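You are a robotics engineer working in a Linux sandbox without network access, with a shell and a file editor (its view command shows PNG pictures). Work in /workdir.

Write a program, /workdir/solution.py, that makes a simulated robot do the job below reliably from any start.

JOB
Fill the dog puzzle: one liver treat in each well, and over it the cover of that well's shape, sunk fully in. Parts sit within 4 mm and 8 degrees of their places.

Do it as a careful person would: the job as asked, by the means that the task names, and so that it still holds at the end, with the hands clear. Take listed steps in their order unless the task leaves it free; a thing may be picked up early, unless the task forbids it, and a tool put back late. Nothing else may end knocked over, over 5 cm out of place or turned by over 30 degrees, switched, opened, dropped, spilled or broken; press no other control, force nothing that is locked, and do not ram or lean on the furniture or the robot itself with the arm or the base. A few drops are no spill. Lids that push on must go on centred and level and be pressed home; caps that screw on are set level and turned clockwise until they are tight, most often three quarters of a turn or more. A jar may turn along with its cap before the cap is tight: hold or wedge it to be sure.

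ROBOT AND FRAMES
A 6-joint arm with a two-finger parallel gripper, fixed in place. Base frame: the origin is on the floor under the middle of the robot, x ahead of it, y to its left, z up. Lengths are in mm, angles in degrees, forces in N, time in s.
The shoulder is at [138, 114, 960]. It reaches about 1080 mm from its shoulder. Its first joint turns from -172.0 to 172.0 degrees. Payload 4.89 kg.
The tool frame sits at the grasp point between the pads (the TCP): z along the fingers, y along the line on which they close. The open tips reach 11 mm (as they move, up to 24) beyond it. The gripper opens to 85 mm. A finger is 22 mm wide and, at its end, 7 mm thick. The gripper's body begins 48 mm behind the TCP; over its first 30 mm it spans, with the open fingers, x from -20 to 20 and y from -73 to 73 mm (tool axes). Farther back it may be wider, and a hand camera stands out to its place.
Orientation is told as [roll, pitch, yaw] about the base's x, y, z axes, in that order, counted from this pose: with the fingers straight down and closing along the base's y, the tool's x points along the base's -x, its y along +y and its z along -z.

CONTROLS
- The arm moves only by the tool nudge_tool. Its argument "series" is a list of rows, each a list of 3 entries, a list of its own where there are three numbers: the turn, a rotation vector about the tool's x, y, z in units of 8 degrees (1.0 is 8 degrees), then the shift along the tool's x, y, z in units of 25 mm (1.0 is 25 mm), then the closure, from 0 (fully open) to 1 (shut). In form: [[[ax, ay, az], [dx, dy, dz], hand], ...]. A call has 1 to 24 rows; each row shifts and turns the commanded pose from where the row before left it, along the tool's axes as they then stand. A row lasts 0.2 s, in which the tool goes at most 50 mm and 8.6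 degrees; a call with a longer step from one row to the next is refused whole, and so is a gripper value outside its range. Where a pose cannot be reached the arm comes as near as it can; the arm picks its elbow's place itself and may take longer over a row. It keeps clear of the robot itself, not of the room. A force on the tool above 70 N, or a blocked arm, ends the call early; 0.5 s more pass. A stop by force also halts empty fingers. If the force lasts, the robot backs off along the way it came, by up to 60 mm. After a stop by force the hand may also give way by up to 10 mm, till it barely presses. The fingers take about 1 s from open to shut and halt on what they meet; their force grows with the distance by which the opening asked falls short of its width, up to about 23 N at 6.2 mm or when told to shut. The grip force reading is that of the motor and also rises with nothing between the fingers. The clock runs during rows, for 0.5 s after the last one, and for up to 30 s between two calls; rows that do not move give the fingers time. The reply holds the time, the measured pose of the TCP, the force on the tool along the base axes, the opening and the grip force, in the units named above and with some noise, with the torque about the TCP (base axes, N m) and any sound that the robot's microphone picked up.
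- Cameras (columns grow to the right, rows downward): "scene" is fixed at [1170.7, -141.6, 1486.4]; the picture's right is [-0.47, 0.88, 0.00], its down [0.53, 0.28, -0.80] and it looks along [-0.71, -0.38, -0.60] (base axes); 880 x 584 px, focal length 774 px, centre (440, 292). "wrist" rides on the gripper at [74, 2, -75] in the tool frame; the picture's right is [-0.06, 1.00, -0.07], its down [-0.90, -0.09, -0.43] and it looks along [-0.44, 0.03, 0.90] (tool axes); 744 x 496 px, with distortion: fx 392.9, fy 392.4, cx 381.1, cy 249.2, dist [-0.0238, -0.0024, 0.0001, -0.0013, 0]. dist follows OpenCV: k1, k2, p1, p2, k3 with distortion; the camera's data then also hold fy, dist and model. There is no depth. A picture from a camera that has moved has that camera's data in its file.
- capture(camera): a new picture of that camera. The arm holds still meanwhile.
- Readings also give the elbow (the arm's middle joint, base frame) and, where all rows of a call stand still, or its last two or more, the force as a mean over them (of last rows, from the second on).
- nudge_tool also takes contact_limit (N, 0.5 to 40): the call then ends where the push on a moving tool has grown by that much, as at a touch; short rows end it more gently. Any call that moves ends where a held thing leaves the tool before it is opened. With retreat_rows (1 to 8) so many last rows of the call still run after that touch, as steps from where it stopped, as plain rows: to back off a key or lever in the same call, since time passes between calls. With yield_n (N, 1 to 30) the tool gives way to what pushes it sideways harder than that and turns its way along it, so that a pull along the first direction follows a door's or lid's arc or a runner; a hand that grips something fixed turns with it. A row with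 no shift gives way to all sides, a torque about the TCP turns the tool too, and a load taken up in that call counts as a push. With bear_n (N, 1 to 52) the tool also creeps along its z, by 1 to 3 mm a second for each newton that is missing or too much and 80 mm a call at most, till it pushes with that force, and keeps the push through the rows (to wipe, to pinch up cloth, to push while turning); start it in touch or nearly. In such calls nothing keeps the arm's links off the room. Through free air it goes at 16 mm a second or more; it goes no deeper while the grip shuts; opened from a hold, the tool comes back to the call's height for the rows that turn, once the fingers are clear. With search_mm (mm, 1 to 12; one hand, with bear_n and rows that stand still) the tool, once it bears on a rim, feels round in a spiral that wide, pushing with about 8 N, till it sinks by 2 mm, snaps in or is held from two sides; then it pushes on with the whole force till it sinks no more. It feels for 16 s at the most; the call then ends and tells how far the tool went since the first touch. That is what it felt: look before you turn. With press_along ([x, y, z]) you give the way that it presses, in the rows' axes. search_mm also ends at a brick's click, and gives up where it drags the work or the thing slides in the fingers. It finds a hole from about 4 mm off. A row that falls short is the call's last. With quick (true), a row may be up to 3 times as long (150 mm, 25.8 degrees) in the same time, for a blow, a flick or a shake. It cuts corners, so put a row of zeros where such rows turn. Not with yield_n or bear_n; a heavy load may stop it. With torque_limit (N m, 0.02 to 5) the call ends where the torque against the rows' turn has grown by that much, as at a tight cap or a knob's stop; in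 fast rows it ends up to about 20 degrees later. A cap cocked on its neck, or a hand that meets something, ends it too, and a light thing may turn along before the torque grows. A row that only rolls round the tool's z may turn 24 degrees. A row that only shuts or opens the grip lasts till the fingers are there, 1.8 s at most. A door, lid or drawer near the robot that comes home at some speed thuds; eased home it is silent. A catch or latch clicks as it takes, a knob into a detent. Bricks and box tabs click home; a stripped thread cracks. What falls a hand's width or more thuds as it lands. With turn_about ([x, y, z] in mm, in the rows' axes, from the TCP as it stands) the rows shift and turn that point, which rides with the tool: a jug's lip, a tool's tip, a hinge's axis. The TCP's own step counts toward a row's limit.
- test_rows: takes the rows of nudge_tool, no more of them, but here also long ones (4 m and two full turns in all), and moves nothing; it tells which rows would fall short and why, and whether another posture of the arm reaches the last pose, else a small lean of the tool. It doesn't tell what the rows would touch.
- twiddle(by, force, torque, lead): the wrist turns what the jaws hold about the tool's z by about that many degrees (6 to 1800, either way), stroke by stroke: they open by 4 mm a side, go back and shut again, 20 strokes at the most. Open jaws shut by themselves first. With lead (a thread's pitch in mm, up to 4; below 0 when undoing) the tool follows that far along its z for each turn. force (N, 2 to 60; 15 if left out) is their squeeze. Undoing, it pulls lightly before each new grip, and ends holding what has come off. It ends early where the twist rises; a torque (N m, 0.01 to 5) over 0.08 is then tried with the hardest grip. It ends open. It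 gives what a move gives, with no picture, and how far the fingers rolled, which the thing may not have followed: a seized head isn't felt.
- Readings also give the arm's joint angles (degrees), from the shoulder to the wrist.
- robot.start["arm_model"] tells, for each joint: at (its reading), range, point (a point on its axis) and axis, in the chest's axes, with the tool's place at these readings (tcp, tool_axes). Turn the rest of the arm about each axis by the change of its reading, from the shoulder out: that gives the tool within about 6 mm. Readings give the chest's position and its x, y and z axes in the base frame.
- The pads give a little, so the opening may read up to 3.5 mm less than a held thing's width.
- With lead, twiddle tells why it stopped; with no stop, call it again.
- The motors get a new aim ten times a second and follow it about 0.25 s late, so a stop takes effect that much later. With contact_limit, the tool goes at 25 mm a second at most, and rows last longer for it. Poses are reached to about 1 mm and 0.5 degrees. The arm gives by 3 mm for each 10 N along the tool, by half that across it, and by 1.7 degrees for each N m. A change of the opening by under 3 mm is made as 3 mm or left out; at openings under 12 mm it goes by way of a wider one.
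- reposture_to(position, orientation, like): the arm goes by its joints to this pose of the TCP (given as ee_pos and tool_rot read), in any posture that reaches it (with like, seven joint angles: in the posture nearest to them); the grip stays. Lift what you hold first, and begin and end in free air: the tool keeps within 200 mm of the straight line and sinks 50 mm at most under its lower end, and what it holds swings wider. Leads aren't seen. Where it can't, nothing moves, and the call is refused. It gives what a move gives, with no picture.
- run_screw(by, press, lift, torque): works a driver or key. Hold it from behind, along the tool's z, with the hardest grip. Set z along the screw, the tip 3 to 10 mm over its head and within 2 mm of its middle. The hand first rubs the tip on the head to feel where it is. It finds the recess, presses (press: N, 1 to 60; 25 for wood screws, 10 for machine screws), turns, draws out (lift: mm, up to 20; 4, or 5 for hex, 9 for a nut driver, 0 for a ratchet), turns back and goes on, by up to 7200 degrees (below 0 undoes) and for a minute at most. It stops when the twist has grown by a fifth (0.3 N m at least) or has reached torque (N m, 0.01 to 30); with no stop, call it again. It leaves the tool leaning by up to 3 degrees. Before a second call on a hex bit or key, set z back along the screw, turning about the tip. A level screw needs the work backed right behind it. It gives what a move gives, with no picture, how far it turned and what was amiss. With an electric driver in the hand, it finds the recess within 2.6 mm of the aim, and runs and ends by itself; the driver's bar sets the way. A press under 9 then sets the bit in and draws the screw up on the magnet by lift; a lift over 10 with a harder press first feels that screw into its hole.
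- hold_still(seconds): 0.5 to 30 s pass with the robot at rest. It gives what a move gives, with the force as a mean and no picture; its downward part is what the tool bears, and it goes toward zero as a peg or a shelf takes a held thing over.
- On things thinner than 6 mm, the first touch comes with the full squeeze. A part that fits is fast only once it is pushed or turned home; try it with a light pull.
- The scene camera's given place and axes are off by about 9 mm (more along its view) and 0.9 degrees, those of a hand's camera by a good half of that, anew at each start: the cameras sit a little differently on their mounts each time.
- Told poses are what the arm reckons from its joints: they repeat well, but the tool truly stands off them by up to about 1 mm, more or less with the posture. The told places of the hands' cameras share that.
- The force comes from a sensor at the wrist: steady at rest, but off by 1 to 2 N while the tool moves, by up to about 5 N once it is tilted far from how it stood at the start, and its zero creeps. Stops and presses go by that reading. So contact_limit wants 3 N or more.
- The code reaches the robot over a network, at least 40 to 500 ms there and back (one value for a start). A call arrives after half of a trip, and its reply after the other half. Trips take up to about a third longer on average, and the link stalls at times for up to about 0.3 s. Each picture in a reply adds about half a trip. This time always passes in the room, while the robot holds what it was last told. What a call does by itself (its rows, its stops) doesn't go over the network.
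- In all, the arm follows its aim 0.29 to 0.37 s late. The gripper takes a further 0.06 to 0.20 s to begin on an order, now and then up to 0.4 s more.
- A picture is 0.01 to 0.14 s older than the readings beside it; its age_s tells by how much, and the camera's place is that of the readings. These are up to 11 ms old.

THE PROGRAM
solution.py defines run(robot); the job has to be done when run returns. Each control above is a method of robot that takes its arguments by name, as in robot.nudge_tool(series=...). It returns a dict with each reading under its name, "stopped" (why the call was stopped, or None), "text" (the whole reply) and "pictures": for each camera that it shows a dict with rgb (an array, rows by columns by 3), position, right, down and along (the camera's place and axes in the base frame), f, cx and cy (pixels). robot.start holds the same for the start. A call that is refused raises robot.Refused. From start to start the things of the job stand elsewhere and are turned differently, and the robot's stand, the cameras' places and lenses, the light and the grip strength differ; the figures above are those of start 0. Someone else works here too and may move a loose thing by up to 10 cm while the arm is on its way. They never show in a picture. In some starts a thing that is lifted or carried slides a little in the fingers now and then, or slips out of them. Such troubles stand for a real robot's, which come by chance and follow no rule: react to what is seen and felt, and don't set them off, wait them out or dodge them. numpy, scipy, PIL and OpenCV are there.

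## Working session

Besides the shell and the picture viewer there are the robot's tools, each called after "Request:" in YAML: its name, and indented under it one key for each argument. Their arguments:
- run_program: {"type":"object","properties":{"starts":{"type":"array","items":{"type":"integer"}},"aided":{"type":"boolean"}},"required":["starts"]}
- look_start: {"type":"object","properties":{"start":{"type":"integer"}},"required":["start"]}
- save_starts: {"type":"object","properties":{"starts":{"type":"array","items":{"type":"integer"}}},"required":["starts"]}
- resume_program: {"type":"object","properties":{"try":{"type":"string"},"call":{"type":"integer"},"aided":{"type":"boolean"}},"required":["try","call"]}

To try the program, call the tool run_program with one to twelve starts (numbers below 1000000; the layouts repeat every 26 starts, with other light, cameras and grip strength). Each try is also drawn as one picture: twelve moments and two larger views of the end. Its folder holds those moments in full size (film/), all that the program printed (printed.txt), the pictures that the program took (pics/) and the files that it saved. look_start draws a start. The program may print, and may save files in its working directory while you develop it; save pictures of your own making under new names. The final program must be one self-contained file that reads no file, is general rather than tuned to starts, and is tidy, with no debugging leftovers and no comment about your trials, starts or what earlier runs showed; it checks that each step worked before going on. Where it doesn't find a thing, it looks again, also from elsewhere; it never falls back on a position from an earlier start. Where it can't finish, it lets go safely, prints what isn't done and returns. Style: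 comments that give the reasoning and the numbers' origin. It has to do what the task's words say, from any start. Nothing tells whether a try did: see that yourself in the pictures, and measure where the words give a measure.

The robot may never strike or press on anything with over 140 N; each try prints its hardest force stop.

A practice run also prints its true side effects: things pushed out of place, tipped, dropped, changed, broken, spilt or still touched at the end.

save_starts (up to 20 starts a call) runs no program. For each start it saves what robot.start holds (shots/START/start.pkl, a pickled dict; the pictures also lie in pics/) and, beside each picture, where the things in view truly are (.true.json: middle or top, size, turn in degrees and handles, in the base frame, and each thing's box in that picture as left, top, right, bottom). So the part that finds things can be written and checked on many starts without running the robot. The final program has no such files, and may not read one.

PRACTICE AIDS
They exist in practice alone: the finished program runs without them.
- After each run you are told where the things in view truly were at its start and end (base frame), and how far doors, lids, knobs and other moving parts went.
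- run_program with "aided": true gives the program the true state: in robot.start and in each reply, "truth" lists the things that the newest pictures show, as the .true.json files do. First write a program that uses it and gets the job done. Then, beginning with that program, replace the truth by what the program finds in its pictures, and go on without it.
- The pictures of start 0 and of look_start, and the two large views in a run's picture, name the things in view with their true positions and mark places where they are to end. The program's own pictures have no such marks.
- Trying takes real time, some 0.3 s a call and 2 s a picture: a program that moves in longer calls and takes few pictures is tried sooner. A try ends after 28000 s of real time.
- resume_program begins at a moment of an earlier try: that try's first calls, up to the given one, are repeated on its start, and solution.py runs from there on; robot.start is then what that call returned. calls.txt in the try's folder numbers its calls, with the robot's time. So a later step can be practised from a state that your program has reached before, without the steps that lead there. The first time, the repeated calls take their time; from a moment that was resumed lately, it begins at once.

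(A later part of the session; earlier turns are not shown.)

```bash
cd /workdir && cat src/20_vision.py src/30_bench.py
```

```text
# ----------------------------------------------------------------------------------------------
# Seeing. Colours and light change too much to be trusted, so things are placed by fitting their
# edges to the pictures; colour only proposes where to try.
# ----------------------------------------------------------------------------------------------
BINS = 12           # edge directions told apart in the coarse search


def tip_reach(opening):
    """How far the fingertips reach beyond the TCP: an arc from 11 mm (open) to 24 mm (shut)."""
    return 24 - 13 * ((opening - 10) / 75) ** 2


def sample(image, uv):
    """The image at pixel positions given as an array of shape (rows, columns, 2)."""
    return cv2.remap(image, uv.astype(np.float32), None, cv2.INTER_LINEAR,
                     borderMode=cv2.BORDER_REPLICATE)


def camera_pose(picture):
    axes = np.column_stack([picture["right"], picture["down"], picture["along"]])
    return pose(picture["position"], Rotation.from_matrix(axes).as_matrix())


class Mount:
    """The hand camera's pose in the tool frame: as told, and as measured on the tray."""

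    def __init__(self, tool, picture):
        self.told = self.true = inverse(tool) @ camera_pose(picture)
        self.upper_edge = np.degrees(np.arctan(picture["cy"] / picture["f"]))

    def ray(self, margin):
        """The line of sight, in the tool frame, so many degrees below the picture's upper edge.
        Up there the fingers and what they hold are out of the way."""
        return self.true[:3, :3] @ turn([self.upper_edge - margin, 0, 0]) @ UP


class View:
    """A picture with its camera. A hand picture also knows where the tool and fingers were."""

    def __init__(self, picture, mount=None, opening=85.0):
        self.mount, self.told = mount, camera_pose(picture)
        self.focal = np.array([picture["f"], picture.get("fy", picture["f"])])
        self.centre = np.array([picture["cx"], picture["cy"]])
        self.distortion = picture.get("dist", np.zeros(5))
        self.size = np.array(picture["rgb"].shape[1::-1])
        self.usable = np.zeros(picture["rgb"].shape[:2], np.uint8)
        self.usable[4:-4, 4:-4] = 1
        if mount:
            self.tool = self.told @ inverse(mount.told)
            self.blank_fingers(opening)
        # Logarithms make contrast independent of the light. The two colour differences count
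        # more than brightness, since shadows hardly show in them.
        r, g, b = cv2.split(np.log(picture["rgb"].astype(np.float32) + 25))
        self.colour = cv2.merge([cv2.GaussianBlur((r + g + b) / 3, (0, 0), 0.9),
                                 cv2.GaussianBlur(1.5 * (r - g), (0, 0), 1.2),
                                 cv2.GaussianBlur((r + g) / 2 - b, (0, 0), 1.2)])
        dx = cv2.Scharr(self.colour, -1, 1, 0, scale=1 / 32)
        dy = cv2.Scharr(self.colour, -1, 0, 1, scale=1 / 32)
        self.tensor = cv2.merge([(dx * dx).sum(2), (dx * dy).sum(2), (dy * dy).sum(2)])
        # Most of a picture is plain, so the median gradient measures the grain.
        self.grain = max(8 * np.median(self.tensor[::4, ::4, ::2].sum(2)), 0.012 ** 2)
        self.spread = {}

    @property
    def camera(self):
        return self.tool @ self.mount.true if self.mount else self.told

    def blank(self, points):
        """Leave out of account what a convex body with these corners hides."""
        hull = cv2.convexHull(self.project(points).astype(np.int32))
        cv2.fillConvexPoly(self.usable, hull, 0)
        cv2.polylines(self.usable, [hull], True, 0, 9)
        self.spread = {}

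    def blank_fingers(self, opening):
        inner, tip = opening / 2 - 1.5, tip_reach(opening) + 1.5
        pad = [(12.5, inner, tip), (12.5, inner + 11, tip), (14, inner + 20, tip - 22),
               (12.5, inner, tip - 42), (16, inner + 30, tip - 42)]
        links = [(21, inner + 4, tip - 40), (21, inner + 36, tip - 40), (21, 75, -48), (21, 0, -48)]
        for side in (1, -1):
            for piece in (pad, links):
                corners = np.array([(s * x, side * y, z) for x, y, z in piece for s in (1, -1)])
                X = apply(inverse(self.mount.true), corners)
                uv = X[:, :2] / X[:, 2:] * self.focal + self.centre
                cv2.fillConvexPoly(self.usable, cv2.convexHull(uv.astype(np.int32)), 0)

    def project(self, points):
        X = apply(inverse(self.camera), points)
        # Far outside the picture the lens polynomial would fold back into it: hence the clip.
        x, y = np.moveaxis(np.clip(X[..., :2] / np.maximum(X[..., 2:], 1e-3), -1.3, 1.3), -1, 0)
        k1, k2, p1, p2, k3 = self.distortion
        r = x * x + y * y
        radial = 1 + r * (k1 + r * (k2 + r * k3))
        return np.stack([x * radial + 2 * p1 * x * y + p2 * (r + 2 * x * x),
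                         y * radial + 2 * p2 * x * y + p1 * (r + 2 * y * y)],
                        axis=-1) * self.focal + self.centre

    def shows(self, uv):
        i = np.clip(np.rint(uv), 0, self.size - 1).astype(int)
        return self.usable[i[..., 1], i[..., 0]] > 0

    def sees(self, points):
        return self.shows(self.project(points))

    def colour_at(self, points):
        """The median colour at those of the points that the picture shows."""
        uv = self.project(points)
        shown = self.shows(uv)
        return np.median(sample(self.colour, uv[None, shown | ~shown.any()])[0], axis=0)

    def range_to(self, point):
        return np.linalg.norm(point - self.camera[:3, 3])

    def outline(self, edges, T, scale):
        """A thing's edges as points in the room, their pixels and their normals in the picture."""
        points, tangents = edges(apply(inverse(T), self.camera[:3, 3]) / scale)
        both = apply(T, np.stack([points, points + 0.1 * tangents]) * scale)
        uv, ahead = self.project(both)
        return both[0], uv, unit((ahead - uv)[:, ::-1] * [-1, 1])

    def nearest_edges(self, uv, normals, reach):
        """Offset (px) along each normal to the likeliest edge there, and its clearness (0 to 1)."""
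        steps = np.arange(-np.ceil(reach) - 1, np.ceil(reach) + 2)
        xx, xy, yy = np.moveaxis(sample(self.tensor, uv[:, None] + steps[:, None] * normals[:, None]),
                                 -1, 0)
        nx, ny = normals[:, :1], normals[:, 1:]
        across = np.maximum(xx * nx * nx + 2 * xy * nx * ny + yy * ny * ny, 0)
        clear = across / (across + self.grain) * (across / (xx + yy + 1e-12)) ** 4
        slope = np.sqrt(across)
        a, b, c = slope[:, :-2], slope[:, 1:-1], slope[:, 2:]
        offset = steps[1:-1] + np.clip(0.5 * (a - c) / (a - 2 * b + c - 1e-9), -0.5, 0.5)
        clear = clear[:, 1:-1] * (b >= a) * (b > c)
        best = np.argmax(clear * b ** 0.3 * np.exp(-(offset / reach) ** 2), axis=1)
        rows = np.arange(len(uv))
        return offset[rows, best], clear[rows, best]

    def edge_maps(self, reach):
        """Per edge direction: how clearly such an edge runs within reach (px) of each pixel."""
        if reach not in self.spread:
            xx, xy, yy = cv2.split(self.tensor)
            energy = xx + yy + 1e-12
            clear = energy / (energy + 3 * self.grain) * self.usable
            disc = cv2.getStructuringElement(cv2.MORPH_ELLIPSE, (2 * reach - 1, 2 * reach - 1))
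            maps = []
            for c, s, _ in ring(2 * BINS)[:BINS].tolist():
                aligned = cv2.pow((xx * c * c + 2 * xy * c * s + yy * s * s) / energy, 8)
                maps.append(cv2.GaussianBlur(cv2.dilate(clear * aligned, disc), (0, 0), reach / 2))
            self.spread[reach] = (255 * np.array(maps)).astype(np.uint8)
        return self.spread[reach]


def edge_equations(view, edges, T, scale, reach):
    """Weighted linear equations that draw a thing's edges onto those of a picture. The unknowns:
    its shift and turn (6), its growth (1), and the camera's shift and turn on its mount (6)."""
    points, uv, normals = view.outline(edges, T, scale)
    offset, clear = view.nearest_edges(uv, normals, reach)
    camera = view.camera
    X = apply(inverse(camera), points)
    depth = np.maximum(X[:, 2:], 1)
    pull = np.column_stack([normals, -(normals * X[:, :2] / depth).sum(1)]) * view.focal[0] / depth
    world, lever = pull @ camera[:3, :3].T, points - T[:3, 3]
    rows = np.column_stack([world, np.radians(np.cross(lever, world)), (lever * world).sum(1),
                            -pull, -np.radians(np.cross(X, pull))])
    weight = np.sqrt(view.shows(uv) * clear) / (1 + (2 * offset / reach) ** 2)
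    return rows * weight[:, None], offset * weight


def agreement(views, edges, T, scale, least=0.4):
    """The share of a thing's edges in view that the pictures show within about 0.6 mm. If less
    than the least share of them is in view, the rest counts as missing."""
    found = shown = total = 0
    for view in views:
        _, uv, normals = view.outline(edges, T, scale)
        width = max(1.0, 0.6 * view.focal[0] / view.range_to(T[:3, 3]))
        offset, clear = view.nearest_edges(uv, normals, 1.5 * width)
        usable = view.shows(uv)
        found += np.sum(usable * clear * np.exp(-0.5 * (offset / width) ** 2))
        shown, total = shown + usable.sum(), total + len(uv)
    return found / max(shown, least * total, 1)


def refine(views, edges, T, scale, slack, prior=None, reaches=(3, 2, 2, 1.3, 1.3, 0.8, 0.8)):
    """Fit a pose to the pictures, seeking edges within a shrinking reach (mm). slack tells how
    far (mm, degrees) it may stray from the prior pose, along and about the axes given with it."""
    prior, axes = prior or (T, np.eye(3))
    stiff = np.kron(np.eye(2), axes.T) / np.array(slack, float)[:, None]
    for reach in reaches:
        away = np.r_[T[:3, 3] - prior[:3, 3], turn_of(T[:3, :3] @ prior[:3, :3].T)]
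        pieces = [(stiff, -stiff @ away)]
        for view in views:
            pixels = max(2.0, reach * view.focal[0] / view.range_to(T[:3, 3]))
            rows, offset = edge_equations(view, edges, T, scale, pixels)
            pieces.append((rows[:, :6], offset))
        step = np.linalg.lstsq(*join(pieces), rcond=None)[0]
        T = pose(T[:3, 3] + step[:3], turn(step[3:]) @ T[:3, :3])
    return T


def slide(views, edges, guesses, scale, radius, keep, axes=np.eye(3)[:2], step=1.5):
    """Coarse search: slide each guessed pose over a grid, and return the best few of them."""
    line = np.arange(-radius, radius + 0.1, step)
    shifts = np.stack(np.meshgrid(line, line), -1).reshape(-1, 2) @ axes
    middle = guesses[0][:3, 3]
    totals = np.zeros((len(guesses), len(shifts)))
    for view in views:
        maps = view.edge_maps(int(np.clip(step * view.focal[0] / view.range_to(middle), 1, 5)))
        for total, T in zip(totals, guesses):
            points, uv, normals = view.outline(edges, T, scale)
            centre = points.mean(0)
            moves = np.rint(view.project(centre + shifts) - view.project(centre)).astype(int)
            uv = np.rint(uv).astype(int)
            u = np.clip(uv[:, :1] + moves[:, 0], 0, view.size[0] - 1)
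            v = np.clip(uv[:, 1:] + moves[:, 1], 0, view.size[1] - 1)
            direction = np.rint(np.arctan2(normals[:, 1:], normals[:, :1]) / np.pi * BINS)
            total += maps[direction.astype(int) % BINS, v, u].mean(0)
    order = np.argsort(-totals.max(1))[:keep]
    return [shifted(guesses[i], shifts[totals[i].argmax()]) for i in order]


def level_grid(middle, half, cell):
    """Points of a level square, as an array like a picture."""
    line = np.arange(-half, half + cell, cell)
    x, y = np.meshgrid(line, line)
    return np.dstack([x, y, 0 * x]) + middle


def peaks(score, count, apart):
    """Indices of the highest local maxima."""
    top = (score == cv2.dilate(score, np.ones((2 * apart + 1,) * 2, np.uint8))) & (score > 0)
    return sorted(zip(*np.nonzero(top)), key=lambda i: -score[i])[:count]


def spot_tray(view, middle, half, count):
    """Rough (match, pose, scale) guesses of the tray: the picture is laid flat on the level of
    its top, and searched for a light slab with six darker wells."""
    cell = 3.0
    grid = level_grid(middle, half, cell)
    uv = view.project(grid)

    def detail(image):
        return cv2.GaussianBlur(image, (0, 0), 0.8) - cv2.GaussianBlur(image, (0, 0), 6)

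    # The tanh keeps black pits, bright covers and glare from outweighing the faint well walls.
    flat = np.tanh(detail(sample(view.colour, uv)[..., 0]) / 0.1) * view.shows(uv)
    patch = level_grid(np.zeros(3), 150, cell)
    best, which, trials = np.zeros(flat.shape, np.float32), np.zeros(flat.shape, int), []
    for scale in (0.93, 1.0, 1.07):
        model = sum(-1.0 * (RIM[name].distance(patch / scale - [x, y, 0]) < 0)
                    - (PIT.distance(patch / scale - [x, y, 0]) < 0) * 0.5
                    for name, (x, y) in WELLS.items())
        model = np.tanh(detail(model) / 0.3) * (TRAY.distance(patch / scale) < 0)
        model = (model / abs(model).sum()).astype(np.float32)
        for yaw in range(0, 360, 5):
            spin = cv2.getRotationMatrix2D(((len(patch) - 1) / 2,) * 2, -yaw, 1)
            score = cv2.filter2D(flat, -1, cv2.warpAffine(model, spin, model.shape),
                                 borderType=cv2.BORDER_CONSTANT)
            which[score > best] = len(trials)
            best = np.maximum(best, score)
            trials.append((yaw, scale))
    return [(best[i], pose(grid[i]) @ yawed(trials[which[i]][0]), trials[which[i]][1])
            for i in peaks(best, count, 30)]


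def align_mount(views, T, scale):
    """First guess at the camera's shift on its mount: that shift turns with the hand, and so makes
    the tray seem to lie somewhere else in each view. Returns the tray's pose."""
    mount, pieces = views[0].mount, [(0.1 * np.eye(6), np.zeros(6))]
    for view in views:
        seems = slide([view], tray_edges, [T], scale, radius=36, keep=1, step=2.0)[0]
        sight = unit(T[:3, 3] - view.camera[:3, 3])
        across = np.eye(3) - np.outer(sight, sight)
        pieces.append((np.hstack([across, -across @ view.camera[:3, :3]]),
                       across @ (seems[:3, 3] - T[:3, 3])))
    step = np.linalg.lstsq(*join(pieces), rcond=None)[0]
    mount.true = mount.true @ pose(step[3:])
    return shifted(T, step[:3])


def calibrate(views, T, scale, reaches):
    """Fit the tray's pose and scale together with the hand camera's place on its mount. Views
    with the hand turned and leaned in different ways tell the two apart."""
    mount = views[0].mount
    # The tray is level; the mount is told to some 5 mm and half a degree.
    stiff = np.diag(1 / np.array([1e3, 1e3, 30, 0.02, 0.02, 1e3, 0.1, 3, 3, 3, 0.3, 0.3, 0.3]))
    for reach in reaches:
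        off = inverse(mount.told) @ mount.true
        away = np.r_[0, 0, 0, np.degrees(np.cross(UP, T[:3, 2])), 0, off[:3, 3], turn_of(off[:3, :3])]
        pieces = [edge_equations(view, tray_edges, T, scale, reach) for view in views]
        step = np.linalg.lstsq(*join(pieces + [(stiff, -stiff @ away)]), rcond=None)[0]
        T = pose(T[:3, 3] + step[:3], turn(step[3:6]) @ T[:3, :3])
        scale *= 1 + step[6]
        mount.true = mount.true @ pose(step[7:10], turn(step[10:]))
    return T, scale



# ----------------------------------------------------------------------------------------------
# The bench: what is known to lie where, and how much room that leaves.
# ----------------------------------------------------------------------------------------------
COMPASS = ring(36)
TALL = 380.0        # above the table, what bottles and jars come up to


def slab(outline_distance, z, bottom, top):
    """Signed distance from a flat shape that reaches from bottom to top."""
    d, h = outline_distance, np.maximum(bottom - z, z - top)
    return np.hypot(np.maximum(d, 0), np.maximum(h, 0)) + np.minimum(np.maximum(d, h), 0)


class Part:
    """A treat or a cover, with how well the pictures bear out its pose (0 to 1)."""

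    def __init__(self, kind, T, scale, match=1.0):
        self.kind, self.pose, self.scale, self.match = kind, T, scale, match

    @property
    def middle(self):
        return apply(self.pose, CUBE / 2 * self.scale * UP)

    @property
    def skin(self):
        """Points on its surface."""
        if self.kind == TREAT:
            points = (np.mgrid[-1:2, -1:2, 0:3].reshape(3, -1).T) * CUBE / 2
        else:
            rim = (RIM[self.kind].points - PLAY * RIM[self.kind].normals)[::3]
            points = np.vstack([rim, rim + PLATE * UP, KNOB_RADIUS * ring(8) + KNOB_TOP * UP])
        return apply(self.pose, points * self.scale)

    def distance(self, points):
        p = apply(inverse(self.pose), points) / self.scale
        x, y, z = np.moveaxis(p, -1, 0)
        if self.kind == TREAT:
            return self.scale * slab(rounded_box(x, y, CUBE / 2, CUBE / 2, CUBE_ROUNDING), z, 0, CUBE)
        return self.scale * np.minimum(slab(RIM[self.kind].distance(p) + PLAY, z, 0, PLATE),
                                       slab(np.hypot(x, y) - KNOB_RADIUS, z, 0, KNOB_TOP))


class Bench:
    def __init__(self, base):
        self.tray, self.scale = None, 1.0
        self.board = None               # pose and half sizes, once seen
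        self.loose = []                 # parts that lie about
        self.filled, self.covered = set(), set()
        # Strange things, some of them glass, stand round the work and can't be mapped. So the
        # hand keeps to a convex yard round the robot's stand, the tray and the parts.
        self.yard = COMPASS @ base + 400

    @property
    def board_top(self):
        return self.tray[2, 3] - TRAY_HEIGHT * self.scale

    @property
    def table(self):
        return self.board_top - BOARD

    @property
    def ceiling(self):
        """The height at which the hand and what it carries pass over everything in the yard."""
        knobs = [part.pose[2, 3] + KNOB_TOP * self.scale for part in self.parts if part.kind != TREAT]
        return max([self.tray[2, 3] + 4] + knobs) + 16

    @property
    def parts(self):
        return self.loose + [self.seat(name, name) for name in self.covered]

    def on_tray(self, x, y, depth=0.0):
        return self.tray @ pose(np.array([x, y, -depth]) * self.scale)

    def seat(self, kind, well):
        """The part as it is to lie in that well."""
        return Part(kind, self.on_tray(*WELLS[well], PIT_FLOOR if kind == TREAT else RECESS),
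                    self.scale)

    def in_place(self, part):
        """Whether it lies down in a pit, or in its well; caught on a rim it is 4 mm higher or more."""
        for well in WELLS if part.kind == TREAT else [part.kind]:
            off = inverse(self.seat(part.kind, well).pose) @ part.pose
            if (np.hypot(off[0, 3], off[1, 3]) < 4.5 and abs(off[2, 3]) < (5 if part.kind == TREAT else 3)
                    and angle(off[:3, 2], UP) < 6):
                return True
        return False

    def over_tray(self, point):
        return TRAY.distance(apply(inverse(self.tray), point) / self.scale) < 10

    def tray_edges(self, eye):
        return tray_edges(eye, self.covered)

    def tray_distance(self, points):
        p = apply(inverse(self.tray), points) / self.scale
        z = p[..., 2]
        distance = slab(rounded_box(p[..., 0], p[..., 1], *TRAY_HALF, 16), z, -TRAY_HEIGHT, 0)
        for name, middle in WELLS.items():
            q = p[..., :2] - middle
            hollow = np.minimum(slab(RIM[name].distance(q), z, -RECESS, 1e3),
                                slab(PIT.distance(q), z, -PIT_FLOOR, 1e3))
            distance = np.maximum(distance, -hollow)
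        return distance * self.scale

    def off_board(self, points):
        """Signed distance from the board's outline."""
        T, half = self.board
        p = apply(inverse(T), points)
        return rounded_box(p[..., 0], p[..., 1], *half, 10)

    def fixed_distance(self, points):
        z = points[..., 2]
        board = slab(self.off_board(points), z, self.table, self.board_top) if self.board else np.inf
        return np.minimum(np.minimum(z - self.table, board), self.tray_distance(points))

    def distance(self, points):
        """Distance from the nearest thing on the bench."""
        return np.min([self.fixed_distance(points)] + [p.distance(points) for p in self.parts], axis=0)

    def claim_tray(self):
        outline = apply(self.tray, TRAY.points * self.scale)
        self.yard = np.maximum(self.yard, (outline @ COMPASS.T).max(0) + 30)

    def claim_part(self, part):
        self.yard = np.maximum(self.yard, COMPASS @ part.middle + 45)

    def trespass(self, points, radii=0.0):
        """How far the points, or balls round them, stick out of the yard."""
        beyond = (points @ COMPASS.T - self.yard).max(-1)
        return max(0.0, (np.minimum(beyond, self.table + TALL - points[..., 2]) + radii).max())
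```

```bash
cd /workdir && cat src/40_find.py src/50_arm.py
```

```text
# ----------------------------------------------------------------------------------------------
# Finding the board and the loose parts.
# ----------------------------------------------------------------------------------------------
# How each part typically stands out from the wood and table round it, in View.colour's channels.
TINT = {"house": (-0.31, -0.70, -0.75), "heart": (-0.21, 0.90, 0.15), "bone": (0.30, -0.10, -0.08),
        "hexagon": (-0.14, 0.19, -0.51), "round": (0.0, 0.10, 0.74), "square": (-0.36, -0.81, -0.03),
        TREAT: (-0.35, 0.30, 0.10)}
TINTED = 0.15       # likeness below which a thing has not got a part's colour
# Agreement of a fit: chance edges give about 0.3, a thing in plain view 0.6 to 0.9.
MAYBE, FOUND, SURE = 0.3, 0.42, 0.52
TREAT_SHOWS = 0.7   # treat_contrast is under 0.5 for an empty pit and over 1 for a filled one
LEVEL = (5, 5, 0.4, 0.02, 0.02, 10)     # slack of a thing that lies flat at a known height
FREE = (5, 5, 3, 10, 10, 20)


def likeness(contrast, kind):
    """0 to 1. Brightness counts half, because shadows and glare change it."""
    d, tint = contrast * [0.5, 1, 1], np.array(TINT[kind]) * [0.5, 1, 1]
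    along = np.maximum(d @ unit(tint), 0)
    return (np.minimum(along / (0.6 * np.linalg.norm(tint)), 1)
            * (along / (np.linalg.norm(d, axis=-1) + 1e-6)) ** 4)


def edge_field(colour, grain):
    """The edges of a flattened picture as complex numbers of size 0 to 1. They point at twice
    the angle of the gradient, so that a step up and a step down are the same."""
    edge = ((cv2.Sobel(colour, -1, 1, 0) + 1j * cv2.Sobel(colour, -1, 0, 1)) ** 2).sum(2) / 64
    return edge / (abs(edge) + 6 * grain)


def outline_score(field, rim, cells_per_mm):
    """How much of an outline, in its best turn, the edges show round each cell."""
    half = int(40 * cells_per_mm)
    best = 0
    for yaw in range(0, 360, 10):
        points, normals = apply(yawed(yaw), rim.points), apply(yawed(yaw), rim.normals)
        column, row, _ = np.rint(points * cells_per_mm).astype(int).T + half
        model = np.zeros((2 * half + 1,) * 2, np.complex64)
        np.add.at(model, (row, column), (normals[:, 0] + 1j * normals[:, 1]) ** 2 / len(points))
        best = np.maximum(best, cv2.filter2D(field.real, -1, model.real)
                          + cv2.filter2D(field.imag, -1, model.imag))
    return best


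def blobs(view, bench):
    """(strength, kind, point) of patches that have a part's colour and size."""
    cell = 2.5
    grid = level_grid(bench.on_tray(0, 0, TRAY_HEIGHT)[:3, 3], 460, cell)
    uv = view.project(grid)
    colour, shown = sample(view.colour, uv), view.shows(uv).astype(np.float32)
    # The background is the median over a hand's width; OpenCV wants 8 bits for that.
    packed = np.clip((colour - [4.4, 0.3, 0.3]) * 100 + 128, 0, 255).astype(np.uint8)
    contrast = (packed.astype(np.float32) - cv2.medianBlur(packed, 45)) / 100
    found = []
    for kind in TINT:
        like = (likeness(contrast, kind) * shown).astype(np.float32)
        width, count = (5.0, 14) if kind == TREAT else (15.0, 3)
        score = (cv2.GaussianBlur(like, (0, 0), width / cell)
                 - 1.2 * cv2.GaussianBlur(like, (0, 0), 2.2 * width / cell))
        if kind == "bone":      # as pale as wood, china and glare, but with a telling outline
            field = edge_field(colour, view.grain) * shown
            score = 0.5 * score + outline_score(field, RIM[kind], 0.97 * bench.scale / cell)
        found += [(score[i], kind, grid[i]) for i in peaks(score, count, 4) if score[i] > 0.1]
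    return found


def tint_of(views, part):
    """How much the colour at a part's pose is that of such a part."""
    inner, outer = (4, 20) if part.kind == TREAT else (14, 42)
    own = apply(part.pose, (inner * ring(16) + 11 * UP) * part.scale)
    around = part.middle + outer * ring(24)
    contrasts = [view.colour_at(own) - view.colour_at(around) for view in views]
    return likeness(np.median(contrasts, axis=0), part.kind)


def treat_contrast(view, seat):
    """A pit's floor is plain brown, but a treat in it shows lighter and redder on black."""
    middle = view.colour_at(apply(seat.pose, (3 * ring(12) + CUBE * UP) * seat.scale))
    around = view.colour_at(apply(seat.pose, (11.3 * ring(24) + (PIT_FLOOR - RECESS) * UP) * seat.scale))
    return (middle - around) @ [1, 3, 0]


def stance(eye, point, height, tilt=(0, 0, 0)):
    """The pose of a part whose middle is seen along that line of sight, if it lies at that height."""
    return pose(toward(point[None], eye, height + CUBE / 2)[0], turn(tilt)) @ pose(-CUBE / 2 * UP)


def stances(kind, eye, point, bench):
    """The usual ways for a part to lie, but for its turn."""
    top = bench.tray[2, 3]
    heights = [bench.table, bench.board_top]
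    if bench.over_tray(stance(eye, point, top)[:3, 3]):
        depths = (0, RECESS, PIT_FLOOR - GRIP, PIT_FLOOR) if kind == TREAT else (0, RECESS)
        heights += [top - depth * bench.scale for depth in depths]
    result = [stance(eye, point, height) for height in heights]
    if kind != TREAT:       # across the board's edge
        result += [stance(eye, point, bench.board_top - 4, 19 * axis) for axis in ring(8)]
    return result


def odd_stances(kind, eye, point, bench):
    """How a part may lie after a fall: leaning on something, on its side or on its knob."""
    on_tray = bench.over_tray(point)
    heights = bench.tray[2, 3] + np.array([-8, 8]) if on_tray else bench.table + np.array([8, 22])
    tilts = (15, 35) if kind == TREAT else (18, 40, 65, 90, 115, 138)
    return [stance(eye, point, height, tilt * axis)
            for height, tilt, axis in product(heights, tilts, ring(12))]


def locate(kind, views, starts, scale, radius=9):
    """The best fit of such a part near any of the given poses, however it is turned."""
    edges = edges_of(kind)
    guesses = [T @ yawed(yaw) for T in starts for yaw in range(0, PERIOD[kind] - 5, 10)]
    fits = [refine(views, edges, T, scale, LEVEL if kind == TREAT and angle(T[:3, 2], UP) < 5 else FREE)
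            for T in slide(views, edges, guesses, scale, radius, keep=6 + len(starts) // 8)]
    return max((Part(kind, T, scale, agreement(views, edges, T, scale)) for T in fits),
               key=lambda part: part.match)


def locate_held(view, held):
    """The part in the fingers. Between flat pads it can only slide along them, swing about the
    closing line, and spin about its knob; the less of that a fit needs, the likelier it is."""
    edges, axes, start = edges_of(held.kind), view.tool[:3, :3], view.tool @ held.pose
    if held.kind == TREAT:
        spins, slack = [0], (0.4, 0.1, 0.4, 0.05, 0.5, 0.05)
    else:
        spins, slack = [0] if held.kind == "round" else range(-16, 17, 8), (1, 1, 0.5, 0.3, 1, 3)
    pads = view.tool @ pose(16 * UP)
    guesses = [pads @ pose(rotation=turn([0, swing, 0])) @ inverse(pads) @ start @ yawed(spin)
               for swing, spin in product(range(-24, 25, 8), spins)]
    slid = slide([view], edges, guesses, held.scale, 8, keep=4, axes=axes.T[::2], step=1.0)
    fits = [refine([view], edges, T, held.scale, slack, (T, axes)) for T in [start] + slid]
    return max((Part(held.kind, inverse(view.tool) @ T, held.scale, agreement([view], edges, T, held.scale))
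                for T in fits), key=lambda fit: fit.match - np.dot(gap(fit.pose, held.pose), (0.02, 0.005)))


def find_parts(views, bench):
    """Every part that the pictures show, the covers first: their knobs look like treats."""
    leads = sorted(((strength, kind, point, view.camera[:3, 3]) for view in views
                    for strength, kind, point in blobs(view, bench)), key=lambda lead: -lead[0])
    parts = []
    for kind in TINT:
        tried = []
        for _, _, point, eye in (lead for lead in leads if lead[1] == kind):
            if len(tried) == (24 if kind == TREAT else 6):
                break
            if any(part.distance(toward(point[None], eye, part.middle[2])) < 2
                   for part in parts + tried):
                continue
            showing = sorted((view for view in views if view.sees(point + 10 * ring(4)).all()),
                             key=lambda view: view.range_to(point))[:4]
            if showing:
                part = locate(kind, showing, stances(kind, eye, point, bench), bench.scale)
                part.match *= min(1, tint_of(showing, part) / (2 * TINTED))
                tried.append(part)
        for part in sorted(tried, key=lambda part: -part.match)[:8 if kind == TREAT else 1]:
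            if part.match > MAYBE and all(other.distance(part.middle) > 4 for other in parts):
                parts.append(part)
    return parts


def find_board(views, bench):
    """Pose and half sizes of the board: the rectangle of about 500 x 256 mm, turned by up to 30
    degrees against the tray, along which the flattened pictures show the most edges."""
    cell = 2.0
    patch = level_grid(np.zeros(3), 380, cell)
    frame = bench.on_tray(0, 0, TRAY_HEIGHT)
    field, count = 0, 1
    for view in views:
        uv = view.project(apply(frame, patch))
        field = field + view.shows(uv) * edge_field(sample(view.colour, uv), view.grain)
        count = count + view.shows(uv)
    field, best = field / count, (0.12, None)
    for yaw in np.arange(-30, 30.1, 0.5):
        spin = cv2.getRotationMatrix2D(((len(patch) - 1) / 2,) * 2, yaw, 1)
        across = cv2.warpAffine((field * np.exp(-2j * np.radians(yaw))).real, spin, field.shape)
        ends, sides = cv2.blur(np.maximum(across, 0), (1, 115)), cv2.blur(np.maximum(-across, 0), (231, 1))
        for a, b in product(range(117, 134, 2), range(59, 70)):
            score = (ends[b:-b, 2 * a:] + ends[b:-b, :-2 * a]
                     + sides[2 * b:, a:-a] + sides[:-2 * b, a:-a]) / 4
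            _, top, _, (column, row) = cv2.minMaxLoc(score)
            if top > best[0]:
                best = top, (frame @ yawed(yaw) @ pose(patch[row + b, column + a]),
                             cell * np.array([a, b]))
    return best[1]


# ----------------------------------------------------------------------------------------------
# The arm.
# ----------------------------------------------------------------------------------------------
DOWN = np.diag([-1.0, 1.0, -1.0])   # the tool's axes at roll, pitch and yaw zero
X, Y = np.eye(3)[:2]
WIDE = 85.0


class Setback(Exception):
    """A step did not work out; the hand is made safe and the step is tried anew."""


class Kinematics:
    """The arm's joints in closed form, elbow up: much of the work lies at the end of its reach,
    so that thousands of poses have to be weighed."""

    def __init__(self, start):
        model = start["arm_model"]
        point, axis = np.array(model["point"]), np.array(model["axis"])
        side = axis[1]
        self.base = point[0] + start["chest position"]
        self.upper = np.linalg.norm(np.cross(point[3] - point[1], side))
        self.fore = np.linalg.norm(np.cross(point[4] - point[3], side))
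        self.offset = (point[5] - point[0]) @ side
        self.wrist = abs((point[6] - point[5]) @ axis[5])
        self.hand = (np.array(model["tcp"]) - point[5]) @ axis[6]
        # Keep off the stops, the straight elbow and the straight wrist.
        self.limits = np.delete(model["range"], 2, axis=0) + [3, -3]
        self.limits[2, 0], self.limits[4] = 9, (25, 155)

    def joints(self, T):
        """The six joint angles for a pose of the tool, or None if it is out of reach."""
        x, y, z = T[:3, :3].T
        p = T[:3, 3] - self.hand * z - self.base
        radius = np.hypot(p[0], p[1])
        if radius < 2 * self.offset:
            return None
        pan = np.arctan2(p[1], p[0]) - np.arcsin(self.offset / radius)
        out = np.array([np.cos(pan), np.sin(pan), 0])
        pitch = np.arctan2(z @ out, -z[2])
        link = out * np.cos(pitch) + UP * np.sin(pitch)
        a, h = (p - self.wrist * link) @ out, p[2] - self.wrist * link[2]
        c = (a * a + h * h - self.upper ** 2 - self.fore ** 2) / (2 * self.upper * self.fore)
        if abs(c) > 1:
            return None
        elbow = np.arccos(c)
        lift = np.arctan2(a, h) - np.arctan2(self.fore * np.sin(elbow), self.upper + self.fore * c)
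        q = np.degrees([pan, lift, elbow, lift + elbow + pitch,
                        np.arccos(np.clip(z[1] * out[0] - z[0] * out[1], -1, 1)),
                        np.arctan2(link @ y, -link @ x)])
        return q if np.all((q >= self.limits[:, 0]) & (q <= self.limits[:, 1])) else None

    def chain(self, q):
        """The tool's pose at these joint angles, and points along the forearm and the wrist."""
        pan, lift, elbow, wrist, swing, roll = np.radians(q)
        out = np.array([np.cos(pan), np.sin(pan), 0])
        side = np.array([-out[1], out[0], 0])
        pitch = wrist - lift - elbow
        link = out * np.cos(pitch) + UP * np.sin(pitch)
        z = side * np.cos(swing) + (out * np.sin(pitch) - UP * np.cos(pitch)) * np.sin(swing)
        x = -link * np.cos(roll) - np.cross(z, link) * np.sin(roll)
        forearm = self.fore * (out * np.sin(lift + elbow) + UP * np.cos(lift + elbow))
        first = self.base + self.upper * (out * np.sin(lift) + UP * np.cos(lift)) + forearm
        second = first + self.offset * side
        tool = pose(second + self.wrist * link + self.hand * z, np.column_stack([x, np.cross(z, x), z]))
        return tool, np.array([first - forearm / 3, first, (first + second) / 2, second])

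    def outward(self, T):
        return unit((T[:3, 3] - self.base) * [1, 1, 0])


@lru_cache(maxsize=None)
def hand_shape(opening):
    """The hand in the tool frame, as points on the fingers and balls for the rest: (points, radii)."""
    inner, tip = opening / 2, tip_reach(opening)
    knuckle = max(63 + opening / 10, inner + 32)
    back = np.array([(11, inner, tip), (11, inner + 7.5, tip), (12, inner + 17, tip - 20),
                     (14, inner + 26, tip - 40), (20, inner + 28, tip - 46),
                     (14, knuckle, tip - 58), (14, knuckle, tip - 70)])
    back = np.vstack([np.linspace(a, b, 4) for a, b in zip(back, back[1:])])
    fingers = np.vstack([back * [x, y, 1] for x in np.linspace(-1, 1, 5) for y in (1, -1)])
    # The gripper's body, the force sensor and the last joint; the plug box; the camera.
    balls = np.array([(0, 0, -88, 44), (0, 0, -135, 44), (0, 0, -185, 44), (0, 0, -245, 55),
                      (-42, 0, -86, 30), (86, 0, -90, 26)])
    return np.vstack([fingers, balls[:, :3]]), np.r_[np.zeros(len(fingers)), balls[:, 3]]


def between(A, B, share):
    return pose(A[:3, 3] + share * (B[:3, 3] - A[:3, 3]),
                turn(share * turn_of(B[:3, :3] @ A[:3, :3].T)) @ A[:3, :3])


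def paced(route):
    """Poses along route(0 to 1), a row apart, that speed up and slow down over three rows."""
    shares = np.linspace(0, 1, 41)
    poses = [route(share) for share in shares]
    # A row may go 50 mm and 8.6 degrees; the rest is left for the route's bends.
    effort = np.cumsum([0] + [max(np.divide(gap(a, b), (42, 7.2))) for a, b in zip(poses, poses[1:])])
    count = int(effort[-1]) + 4
    speed = np.minimum(1, np.minimum(np.arange(1, count + 1), np.arange(count, 0, -1)) / 4)
    return [route(share)
            for share in np.interp(np.cumsum(speed) / speed.sum() * effort[-1], effort, shares)]


class Arm:
    def __init__(self, robot):
        self.robot, self.reading = robot, robot.start
        self.kinematics = Kinematics(robot.start)
        self.aim = self.pose            # rows count from the commanded pose, which isn't told
        self.closure = 0.0

    @property
    def pose(self):
        rotation = Rotation.from_euler("xyz", self.reading["tool_rot"], degrees=True).as_matrix()
        return pose(self.reading["ee_pos"], rotation @ DOWN)

    @property
    def joints(self):
        return np.delete(self.reading["joint angles"], 2)

    @property
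    def opening(self):
        return self.reading["opening"]

    @property
    def gripping(self):
        """Empty fingers come to within a millimetre of the opening asked, and then bear no force."""
        short = self.opening - WIDE * (1 - self.closure)
        return self.opening > 8 and (short > 1.2 or self.reading["gripper_force"] > 1.2)

    def follow(self, path, **options):
        """Go through the poses, one a row. Returns why that was cut short, or None."""
        for first in range(0, len(path), 24):
            rows = []
            for T in path[first:first + 24]:
                step, self.aim = inverse(self.aim) @ T, T
                rows.append([(turn_of(step[:3, :3]) / 8).tolist(), (step[:3, 3] / 25).tolist(),
                             self.closure])
            try:
                self.reading = self.robot.nudge_tool(series=rows, **options)
            except self.robot.Refused as refusal:
                self.aim = self.pose
                raise Setback(f"a move was refused ({refusal})")
            if self.reading["stopped"] or "bear_n" in options:
                self.aim = self.pose
                return self.reading["stopped"]
        # The joints stick by some 0.5 mm, at random: only a lasting difference is taken over.
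        self.aim = between(self.aim, self.pose, 0.25 if gap(self.aim, self.pose)[0] < 4 else 1)
        return None

    def glide(self, route):
        stopped = self.follow(paced(route))
        if stopped:
            raise Setback(f"a move was cut short ({stopped})")

    def move(self, goal):
        start = self.aim
        self.glide(lambda share: between(start, goal, share))

    def lower(self, goal, last, force=4.0):
        """Go down to the goal, but stop at a touch; returns whether there was one. The last mm are
        gone straight down at 10 mm/s: a stop comes 0.3 s late, so that the push stays near 10 N."""
        start, above = self.aim, shifted(goal, last * UP)
        count = int(max(np.divide(gap(start, above), (5, 4)))) + 1
        path = [between(start, above, (k + 1) / count) for k in range(count)]
        path += [shifted(goal, height * UP) for height in np.arange(0, last, 2.0)[::-1]]
        stopped = self.follow(path, contact_limit=force)
        if stopped and "force" not in stopped:
            raise Setback(f"a move was cut short ({stopped})")
        return bool(stopped)

    def feel_round(self):
        """Let the robot rub the held thing round on a rim till it sinks."""
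        self.follow([self.aim] * 4, bear_n=8, search_mm=4, press_along=(-self.aim[2, :3]).tolist())

    def grip(self, opening):
        self.closure = float(np.clip(1 - opening / WIDE, 0, 1))
        self.follow([self.aim])
```

```bash
cd /workdir && cat src/60_plan.py src/90_debug.py dev/lib.py dev/t_show.py
```

```text
# ----------------------------------------------------------------------------------------------
# Planning. Choices are weighed by a cost in which one point is about one degree of lean.
# ----------------------------------------------------------------------------------------------
LIFT = 18.0         # the first stretch up from a grasp, which is gone straight
SPARE = 8.0         # by how much the fingers are wider than a part that they go over
RELEASE = 6.0       # by how much they open inside a well
REGRASP = 35.0      # the cost of setting a part down on the way and taking it anew
LEANS = (0, 6, 12, 18, 24, 30, 36, 42, 48, 55, 65, 75)

Grip = namedtuple("Grip", "cost tool held width")   # the tool in the part's frame, and the reverse


def leaning(yaw, lean):
    """Tool axes, leaned about the closing line. Positive leans bring the camera side up."""
    return turn(yaw * UP) @ DOWN @ turn(lean * Y)


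def pads_at(yaw, lean, height, width, aside=0.0):
    """The tool's pose with the pads on the z axis and their lowest corner at the given height.
    The more they lean, the nearer that corner comes to the axis, to keep them across it."""
    side = -1 if lean >= 0 else 1
    corner = np.array([11 * side, 0, tip_reach(width)])
    offset = 11 * side * max(0, 1 - abs(lean) / 35) + aside
    return pose(leaning(yaw, 0) @ X * offset + height * UP, leaning(yaw, lean)) @ pose(-corner)


@lru_cache(maxsize=None)
def grips(is_treat, scale):
    result, width = [], GRIP * scale
    for lean in sorted({sign * lean for lean in LEANS for sign in (1, -1)}):
        cost = 0.5 * lean if lean > 0 else -0.8 * lean
        if is_treat:
            # By its upper half, so that it can be let down into the pit. If need be also off its
            # middle, by less, or askew: the closing pads then turn it square.
            for yaw, aside, askew, higher in product(range(0, 360, 90), (0, 5, -5),
                                                     (0, 15, -15, 30, -30), (0, 2)):
                height = 0.48 * width - 4.5 * min(1, abs(lean) / 35) + higher
                tool = pads_at(yaw, lean, height, width, aside)
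                result.append(Grip(cost + 2 * abs(aside) + 0.8 * abs(askew) + 8 * higher,
                                   yawed(askew) @ tool, inverse(tool), width + abs(askew) / 7))
        else:
            # By the knob, down to just over the plate.
            for yaw in range(0, 360, 10):
                tool = pads_at(yaw, lean, PLATE * scale + 2.5, width)
                result.append(Grip(cost, tool, inverse(tool), width))
    return result


def cheapest(options, further_cost):
    """The best of (cost, choice) pairs. The further cost is reckoned only while it can matter."""
    best = (np.inf, None)
    for cost, choice in sorted(options, key=lambda option: option[0]):
        if cost >= best[0]:
            break
        best = min(best, (cost + further_cost(choice), choice), key=lambda option: option[0])
    return best


class Planner:
    def __init__(self, arm, bench):
        self.arm, self.bench, self.kinematics = arm, bench, arm.kinematics

    def body(self, T, opening, held=None):
        """Hand, wrist, forearm and what is held, at a pose of the tool: (points, radii)."""
        points, radii = hand_shape(round(opening))
        pieces, q = [(apply(T, points), radii)], self.kinematics.joints(T)
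        if q is not None:
            pieces.append((self.kinematics.chain(q)[1], np.array([45.0, 62, 50, 62])))
        if held:
            pieces.append((apply(T, held.skin), np.zeros(len(held.skin))))
        return join(pieces)

    def strain(self, T):
        """The cost of a posture from which the tool can also rise a little."""
        both = [self.kinematics.joints(T)]
        if both[0] is not None:
            both.append(self.kinematics.joints(shifted(T, LIFT * UP)))
        if both[-1] is None:
            return np.inf
        return (0.6 * max(0, 26 - min(q[2] for q in both)) + max(0, abs(both[0][5]) - 166)
                + 0.3 * angle(T[:3, 2], -UP) + 0.015 * abs(both[0][5] - self.arm.joints[5]))

    def risk(self, T, opening):
        """The cost of coming near things. Poses are known to about a millimetre."""
        points, radii = self.body(T, opening)
        clearance = (self.bench.distance(points) - radii).min()
        if clearance < 0.8:
            return np.inf
        return 2.5 * max(0, 5 - clearance) ** 2 + 1.5 * self.bench.trespass(points, radii)

    def above(self, T, opening, held=None):
        """The pose raised clear of everything, and drawn in as far as the reach asks."""
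        points, radii = self.body(T, opening, held)
        T = shifted(T, UP * max(0, self.bench.ceiling - (points[:, 2] - radii).min()))
        for pull in range(0, 120, 3):
            drawn = shifted(T, -pull * self.kinematics.outward(T))
            if self.kinematics.joints(drawn) is not None:
                return drawn
        return T

    def delivery(self, held, well, near=None):
        """(cost, pose of the tool) for letting the held part go in that well."""
        seat = self.bench.seat(held.kind, well).pose
        opening = GRIP * held.scale + RELEASE
        options = []
        for yaw in range(0, 360, PERIOD[held.kind]):
            T, drop = seat @ yawed(yaw) @ inverse(held.pose), 0
            if near is not None and gap(T, near)[1] > 40:
                continue
            if held.kind == TREAT:
                # The fingers don't fit into the pit, but mostly into the step above it.
                drops = np.arange(6.0, 34.0)
                tips = apply(T, hand_shape(round(opening))[0])
                tips = tips[tips[:, 2] < tips[:, 2].min() + 12]
                free = self.bench.tray_distance(tips + drops[:, None, None] * UP).min(1) > 1.5
                drop = drops[np.argmax(free)]
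                T = shifted(T, drop * UP)
            change = 0 if near is None else gap(T, near)[1]
            options.append((self.strain(T) + 0.7 * max(0, drop - 12) + 0.2 * change, T))
        return cheapest(options, lambda T: self.risk(shifted(T, UP * 10 * (held.kind == TREAT)), opening))

    def free_spot(self):
        """An empty place on the board, within easy reach."""
        bench = self.bench
        spots = level_grid(bench.on_tray(0, 0, TRAY_HEIGHT)[:3, 3], 300, 10).reshape(-1, 3)
        room = [-bench.off_board(spots) + 12, bench.tray_distance(spots + 3 * UP) - 5]
        room += [part.distance(spots + 3 * UP) for part in bench.loose]
        far = np.linalg.norm((spots - self.kinematics.base)[:, :2], axis=1)
        return spots[np.argmax(np.minimum(np.min(room, axis=0), 55) - 0.15 * np.maximum(far - 830, 0)
                               - 0.01 * np.linalg.norm(spots - self.arm.pose[:3, 3], axis=1))]

    def parking(self, held):
        """The tool's pose for setting the held part down, as level as may be; or None."""
        if self.bench.board is None:
            return None
        options, skin, spot = [], held.skin, self.free_spot()
        for lean in np.arange(-30, 61, 3):
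            R = leaning(0, lean)
            tilt = angle(R @ held.pose[:3, 2], UP)
            foot = (R @ held.middle) * [1, 1, 0] + (skin @ R[2]).min() * UP
            options += [(1.5 * tilt, (yaw, pose(-foot, R))) for yaw in range(0, 360, 20)]

        def tool(choice):
            return pose(spot) @ yawed(choice[0]) @ choice[1]

        def further_cost(choice):
            cost = self.strain(tool(choice))
            return cost + self.risk(shifted(tool(choice), 3 * UP), 24) if cost < np.inf else cost

        choice = cheapest(options, further_cost)[1]
        return choice and tool(choice)

    def grasp(self, part, well, failed):
        """The best grip for taking the part to that well, or None. Failed tool poses are shunned."""
        options, onward = [], {}
        for grip in grips(part.kind == TREAT, part.scale):
            T = part.pose @ grip.tool
            cost = grip.cost + self.strain(T)
            if cost < np.inf:
                cost += sum(40 * (np.array(gap(T, other)) < (12, 25)).all() for other in failed)
                options.append((cost, grip))

        def further_cost(grip):
            cost = self.risk(part.pose @ grip.tool, grip.width + SPARE)
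            key = grip.held.tobytes()
            if cost < np.inf and key not in onward:
                onward[key] = self.delivery(Part(part.kind, grip.held, part.scale), well)[0]
            return cost + min(onward.get(key, 0), REGRASP)

        return cheapest(options, further_cost)[1]

    def viewpoint(self, mount, target, distance, radius, sight, held, like=None, roll=None):
        """A pose from which the camera sees a ball round the target: as far as may be along the
        given line of sight, and with the hand turned like a given pose or to a given roll."""
        ray = mount.ray(np.degrees(np.arcsin(radius / distance)))
        tilts = [np.eye(3)] + [turn(lean * axis) for lean in (10, 20, 32, 45, 58) for axis in ring(8)]
        upright = [leaning(yaw, 0) for yaw in range(0, 360, 15)]
        if like is not None:
            upright.append(like[:3, :3])
        options = []
        for R, stretch in product((tilt @ R for tilt in tilts for R in upright), (1, 1.2, 1.5)):
            T = pose(target - R @ (mount.true[:3, 3] + ray * distance * stretch), R)
            q = self.kinematics.joints(T)
            if q is not None:
                cost = (angle(R @ ray, sight) + 60 * (stretch - 1) + 0.3 * max(0, 26 - q[2])
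                        + 0.05 * abs(q - self.arm.joints).max())
                cost += 0 if like is None else 0.6 * gap(T, like)[1]
                cost += 0 if roll is None else 0.5 * abs(q[5] - roll)
                options.append((cost, T))

        def further_cost(T):
            points, radii = self.body(T, self.arm.opening, held)
            if (points[:, 2] - radii).min() < self.bench.ceiling:
                return np.inf
            return 2 * self.bench.trespass(points, radii)

        return cheapest(options, further_cost)[1]

    def route(self, goal, held=None):
        """A way between two raised poses. It follows the joints, so it stays within their ranges,
        and it bulges upward and inward as far as is needed to stay high and in the yard."""
        first, last = self.arm.joints, self.kinematics.joints(goal)
        if last is None:
            raise Setback("a pose is out of reach")

        def bulged(lift, pull):
            def route(share):
                T = self.kinematics.chain(first + share * (last - first))[0]
                bulge = np.sin(np.pi / 2 * min(1, 3 * share, 3 - 3 * share))
                return shifted(T, bulge * (lift * UP - pull * self.kinematics.outward(T)))
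            return route

        def fault(route):
            measures = []
            for T in map(route, np.linspace(0, 1, 25)):
                points, radii = self.body(T, self.arm.opening, held)
                measures.append((3 * max(0, self.bench.ceiling - 3 - (points[:, 2] - radii).min()),
                                 self.bench.trespass(points, radii),
                                 100 * (self.kinematics.joints(T) is None)))
            allowed = np.linspace(measures[0], measures[-1], len(measures))
            return 20 * np.maximum(measures - allowed, 0).max(0).sum()

        return cheapest([(lift + 0.5 * pull, bulged(lift, pull))
                         for lift in (0, 15, 35, 70, 120) for pull in (0, 25, 60, 120, 200)], fault)[1]


# ---- development only
import pickle as _pickle, time as _time, traceback as _tb
_S = {"n": 0, "truth": [], "keep": [], "clock": 0, "calls": 0, "f": None}
def _fmt(a):
    if isinstance(a, np.ndarray) and a.shape == (4, 4):
        return "<%.1f %.1f %.1f y%.1f t%.1f>" % (*a[:3, 3], np.degrees(np.arctan2(a[1, 0], a[0, 0])), min(angle(a[:3, 2], UP), 180 - angle(a[:3, 2], UP)))
    if isinstance(a, (list, tuple, np.ndarray)): return "[" + " ".join(map(_fmt, a)) + "]"
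    if isinstance(a, (float, np.floating)): return "%.2f" % a
    return str(a)
def note(*a):
    print("%4.0f c%d p%d" % (_S["clock"], _S["calls"], _S["n"]), *map(_fmt, a), file=_S["f"], flush=True)
def keep(tag, **kw): _S["keep"].append(dict(tag=tag, n=_S["n"], **kw))
def truth(kind, T, scale):
    mid = apply(T, np.array([0, {"heart": -1.9, "house": 3.45}.get(kind, 0), 8 if kind == TREAT else 15]) * scale)
    c = [t for t in _S["truth"] if t["name"] in ("liver " + kind, kind + " cover")]
    if not c: return ""
    t = min(c, key=lambda t: np.linalg.norm(t["centre"] - mid)); p = PERIOD[kind]
    return "TRUE " + _fmt(np.round(t["centre"] - mid, 1)) + " dy%.0f t%s" % (0 if kind == "round" else (t["yaw"] - np.degrees(np.arctan2(T[1, 0], T[0, 0])) + p / 2) % p - p / 2, t["tilt"])
class _Proxy:
    def __init__(self, robot): self.r = robot; self.start = robot.start; self.Refused = robot.Refused; self.last = robot.start
    def nudge_tool(self, **kw):
        r = self.last = self.r.nudge_tool(**kw); _S["clock"] = r["clock"]; _S["calls"] += 1
        if r["stopped"] and "as much as was asked" not in r["stopped"]: note("STOP", r["stopped"], r["ee_pos"], r["opening"])
        if "search_mm" in kw: note("SEARCH", r["text"].splitlines()[-1])
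        return r
    def capture(self, **kw):
        r = self.r.capture(**kw); _S["n"] += 1; _S["calls"] += 1; _S["truth"] = r.get("truth", [])
        p = dict(r["pictures"][kw["camera"]]); p["rgb"] = cv2.imencode(".png", p["rgb"])[1]
        keep("pic", pic=p, truth=_S["truth"], opening=self.last["opening"]); return {"pictures": r["pictures"]}
_run = run
def run(robot):
    _S["f"] = open("log.txt", "w"); t0 = _time.time()
    try: _run(_Proxy(robot))
    except Exception: note("CRASH", _tb.format_exc()); print(_tb.format_exc()[-400:])
    note("END", _time.time() - t0, _time.process_time()); _pickle.dump(_S["keep"], open("keep.pkl", "wb"))
import os,glob,pickle,json,time,sys
os.environ['OMP_NUM_THREADS']='1';os.environ['OPENBLAS_NUM_THREADS']='1'
for f in sorted(glob.glob('/workdir/src/[0-8]*.py')): exec(compile(open(f).read(),f,'exec'))
exec(open('/workdir/src/90_debug.py').read()); fmt=_fmt
def told_pose(r): return pose(r['ee_pos'],Rotation.from_euler('xyz',r['tool_rot'],degrees=True).as_matrix()@DOWN)
np.set_printoptions(suppress=True,linewidth=200,precision=2)
def yaw_of(T): return np.degrees(np.arctan2(T[1,0],T[0,0]))
def wrap(a,p=360): return (a+p/2)%p-p/2
def draw(pic,view,items,centre=None,half=100,out=400):
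    im=np.ascontiguousarray(np.clip(pic['rgb'][...,::-1]*1.4,0,255).astype(np.uint8))
    if centre is None: k=1;o=np.zeros(2)
    else:
        k=out/(2*half);o=view.project(centre)-half
        im=cv2.warpAffine(im,np.array([[k,0,-k*o[0]],[0,k,-k*o[1]]]),(out,out),flags=cv2.INTER_CUBIC)
    for e,T,s in items:
        _,uv,_=view.outline(e,T,s)
        for p,ok in zip((uv-o)*k,view.shows(uv)): cv2.circle(im,tuple(np.rint(p*8).astype(int).tolist()),8,(255,255,0) if ok else (0,0,255),-1,cv2.LINE_AA,3)
    return im
def load(s,run='005',verbose=False):
    d=pickle.load(open(f'/workdir/shots/{s}/start.pkl','rb'))
    L=[l for l in pickle.load(open(f'/workdir/runs/{run}_start{s}/log.pkl','rb')) if 'wrist' in l['pictures']]
    m=Mount(inverse(told_pose(d))@camera_pose(d['pictures']['wrist']))
    t=json.load(open(f'/workdir/shots/{s}/pics/000_scene.true.json'))['things']
    c=np.array(t[0]['centre']); c[2]=805
    v=View(L[0]['pictures']['wrist'],m)
    mt,T,sc=spot_tray(v,c,200,1)[0]
    V=[v]; T,sc=calibrate(V,T,sc,(8,6,4,3,2)); ag=[]
    for l in L:
        if l['tag']=='p':
            v=View(l['pictures']['wrist'],m); V.append(v)
            T,sc=calibrate(V,T,sc,(16,16,12,8,8,5,3) if len(V)<5 else (8,5,3))
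    T,sc=calibrate(V,T,sc,(3,2,2,2))
    if verbose: print(s,round(mt,2),(T[:3,3]-[*t[0]['centre'][:2],t[0]['foot_top_z'][1]]),round(wrap(yaw_of(T)-t[0]['yaw']),2),round(sc*240-t[0]['size'][0],2),np.array([agreement([v],tray_edges,T,sc) for v in V]),(inverse(m.told)@m.true)[:3,3],turn_of((inverse(m.told)@m.true)[:3,:3]))
    return d,L,m,T,sc,t
def loadrun(name):
    K=pickle.load(open(f'/workdir/runs/{name}/keep.pkl','rb')); c=[k for k in K if k['tag']=='cal'][-1]
    m=Mount.__new__(Mount); m.__dict__.update(c.get('mount',c)); P={k['n']:k for k in K if k['tag']=='pic'}
    def get(n):
        p=dict(P[n]['pic']); p['rgb']=cv2.imdecode(p['rgb'],-1); return p,View(p,m,P[n]['opening'])
    b=Bench(np.array([60,0,960.])); b.tray=c['tray']; b.scale=c['scale']
    return K,b,get
def sheet(ims,n,name='a'):
    ims=ims+[ims[0]*0]*(-len(ims)%n); cv2.imwrite(f'/workdir/pics/{name}.png',np.vstack([np.hstack(ims[i:i+n]) for i in range(0,len(ims),n)]))
from lib import *
ims=[]
for a in sys.argv[1:]:
    r,ns=a.split(':'); K,b,get=loadrun(r)
    for n in ns.split(','):
        p,v=get(int(n)); im=cv2.resize(draw(p,v,[]),None,fx=.66,fy=.66,interpolation=cv2.INTER_AREA); cv2.putText(im,r+' '+n,(5,15),0,.5,(0,255,255)); ims.append(im)
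sheet(ims,3)
```

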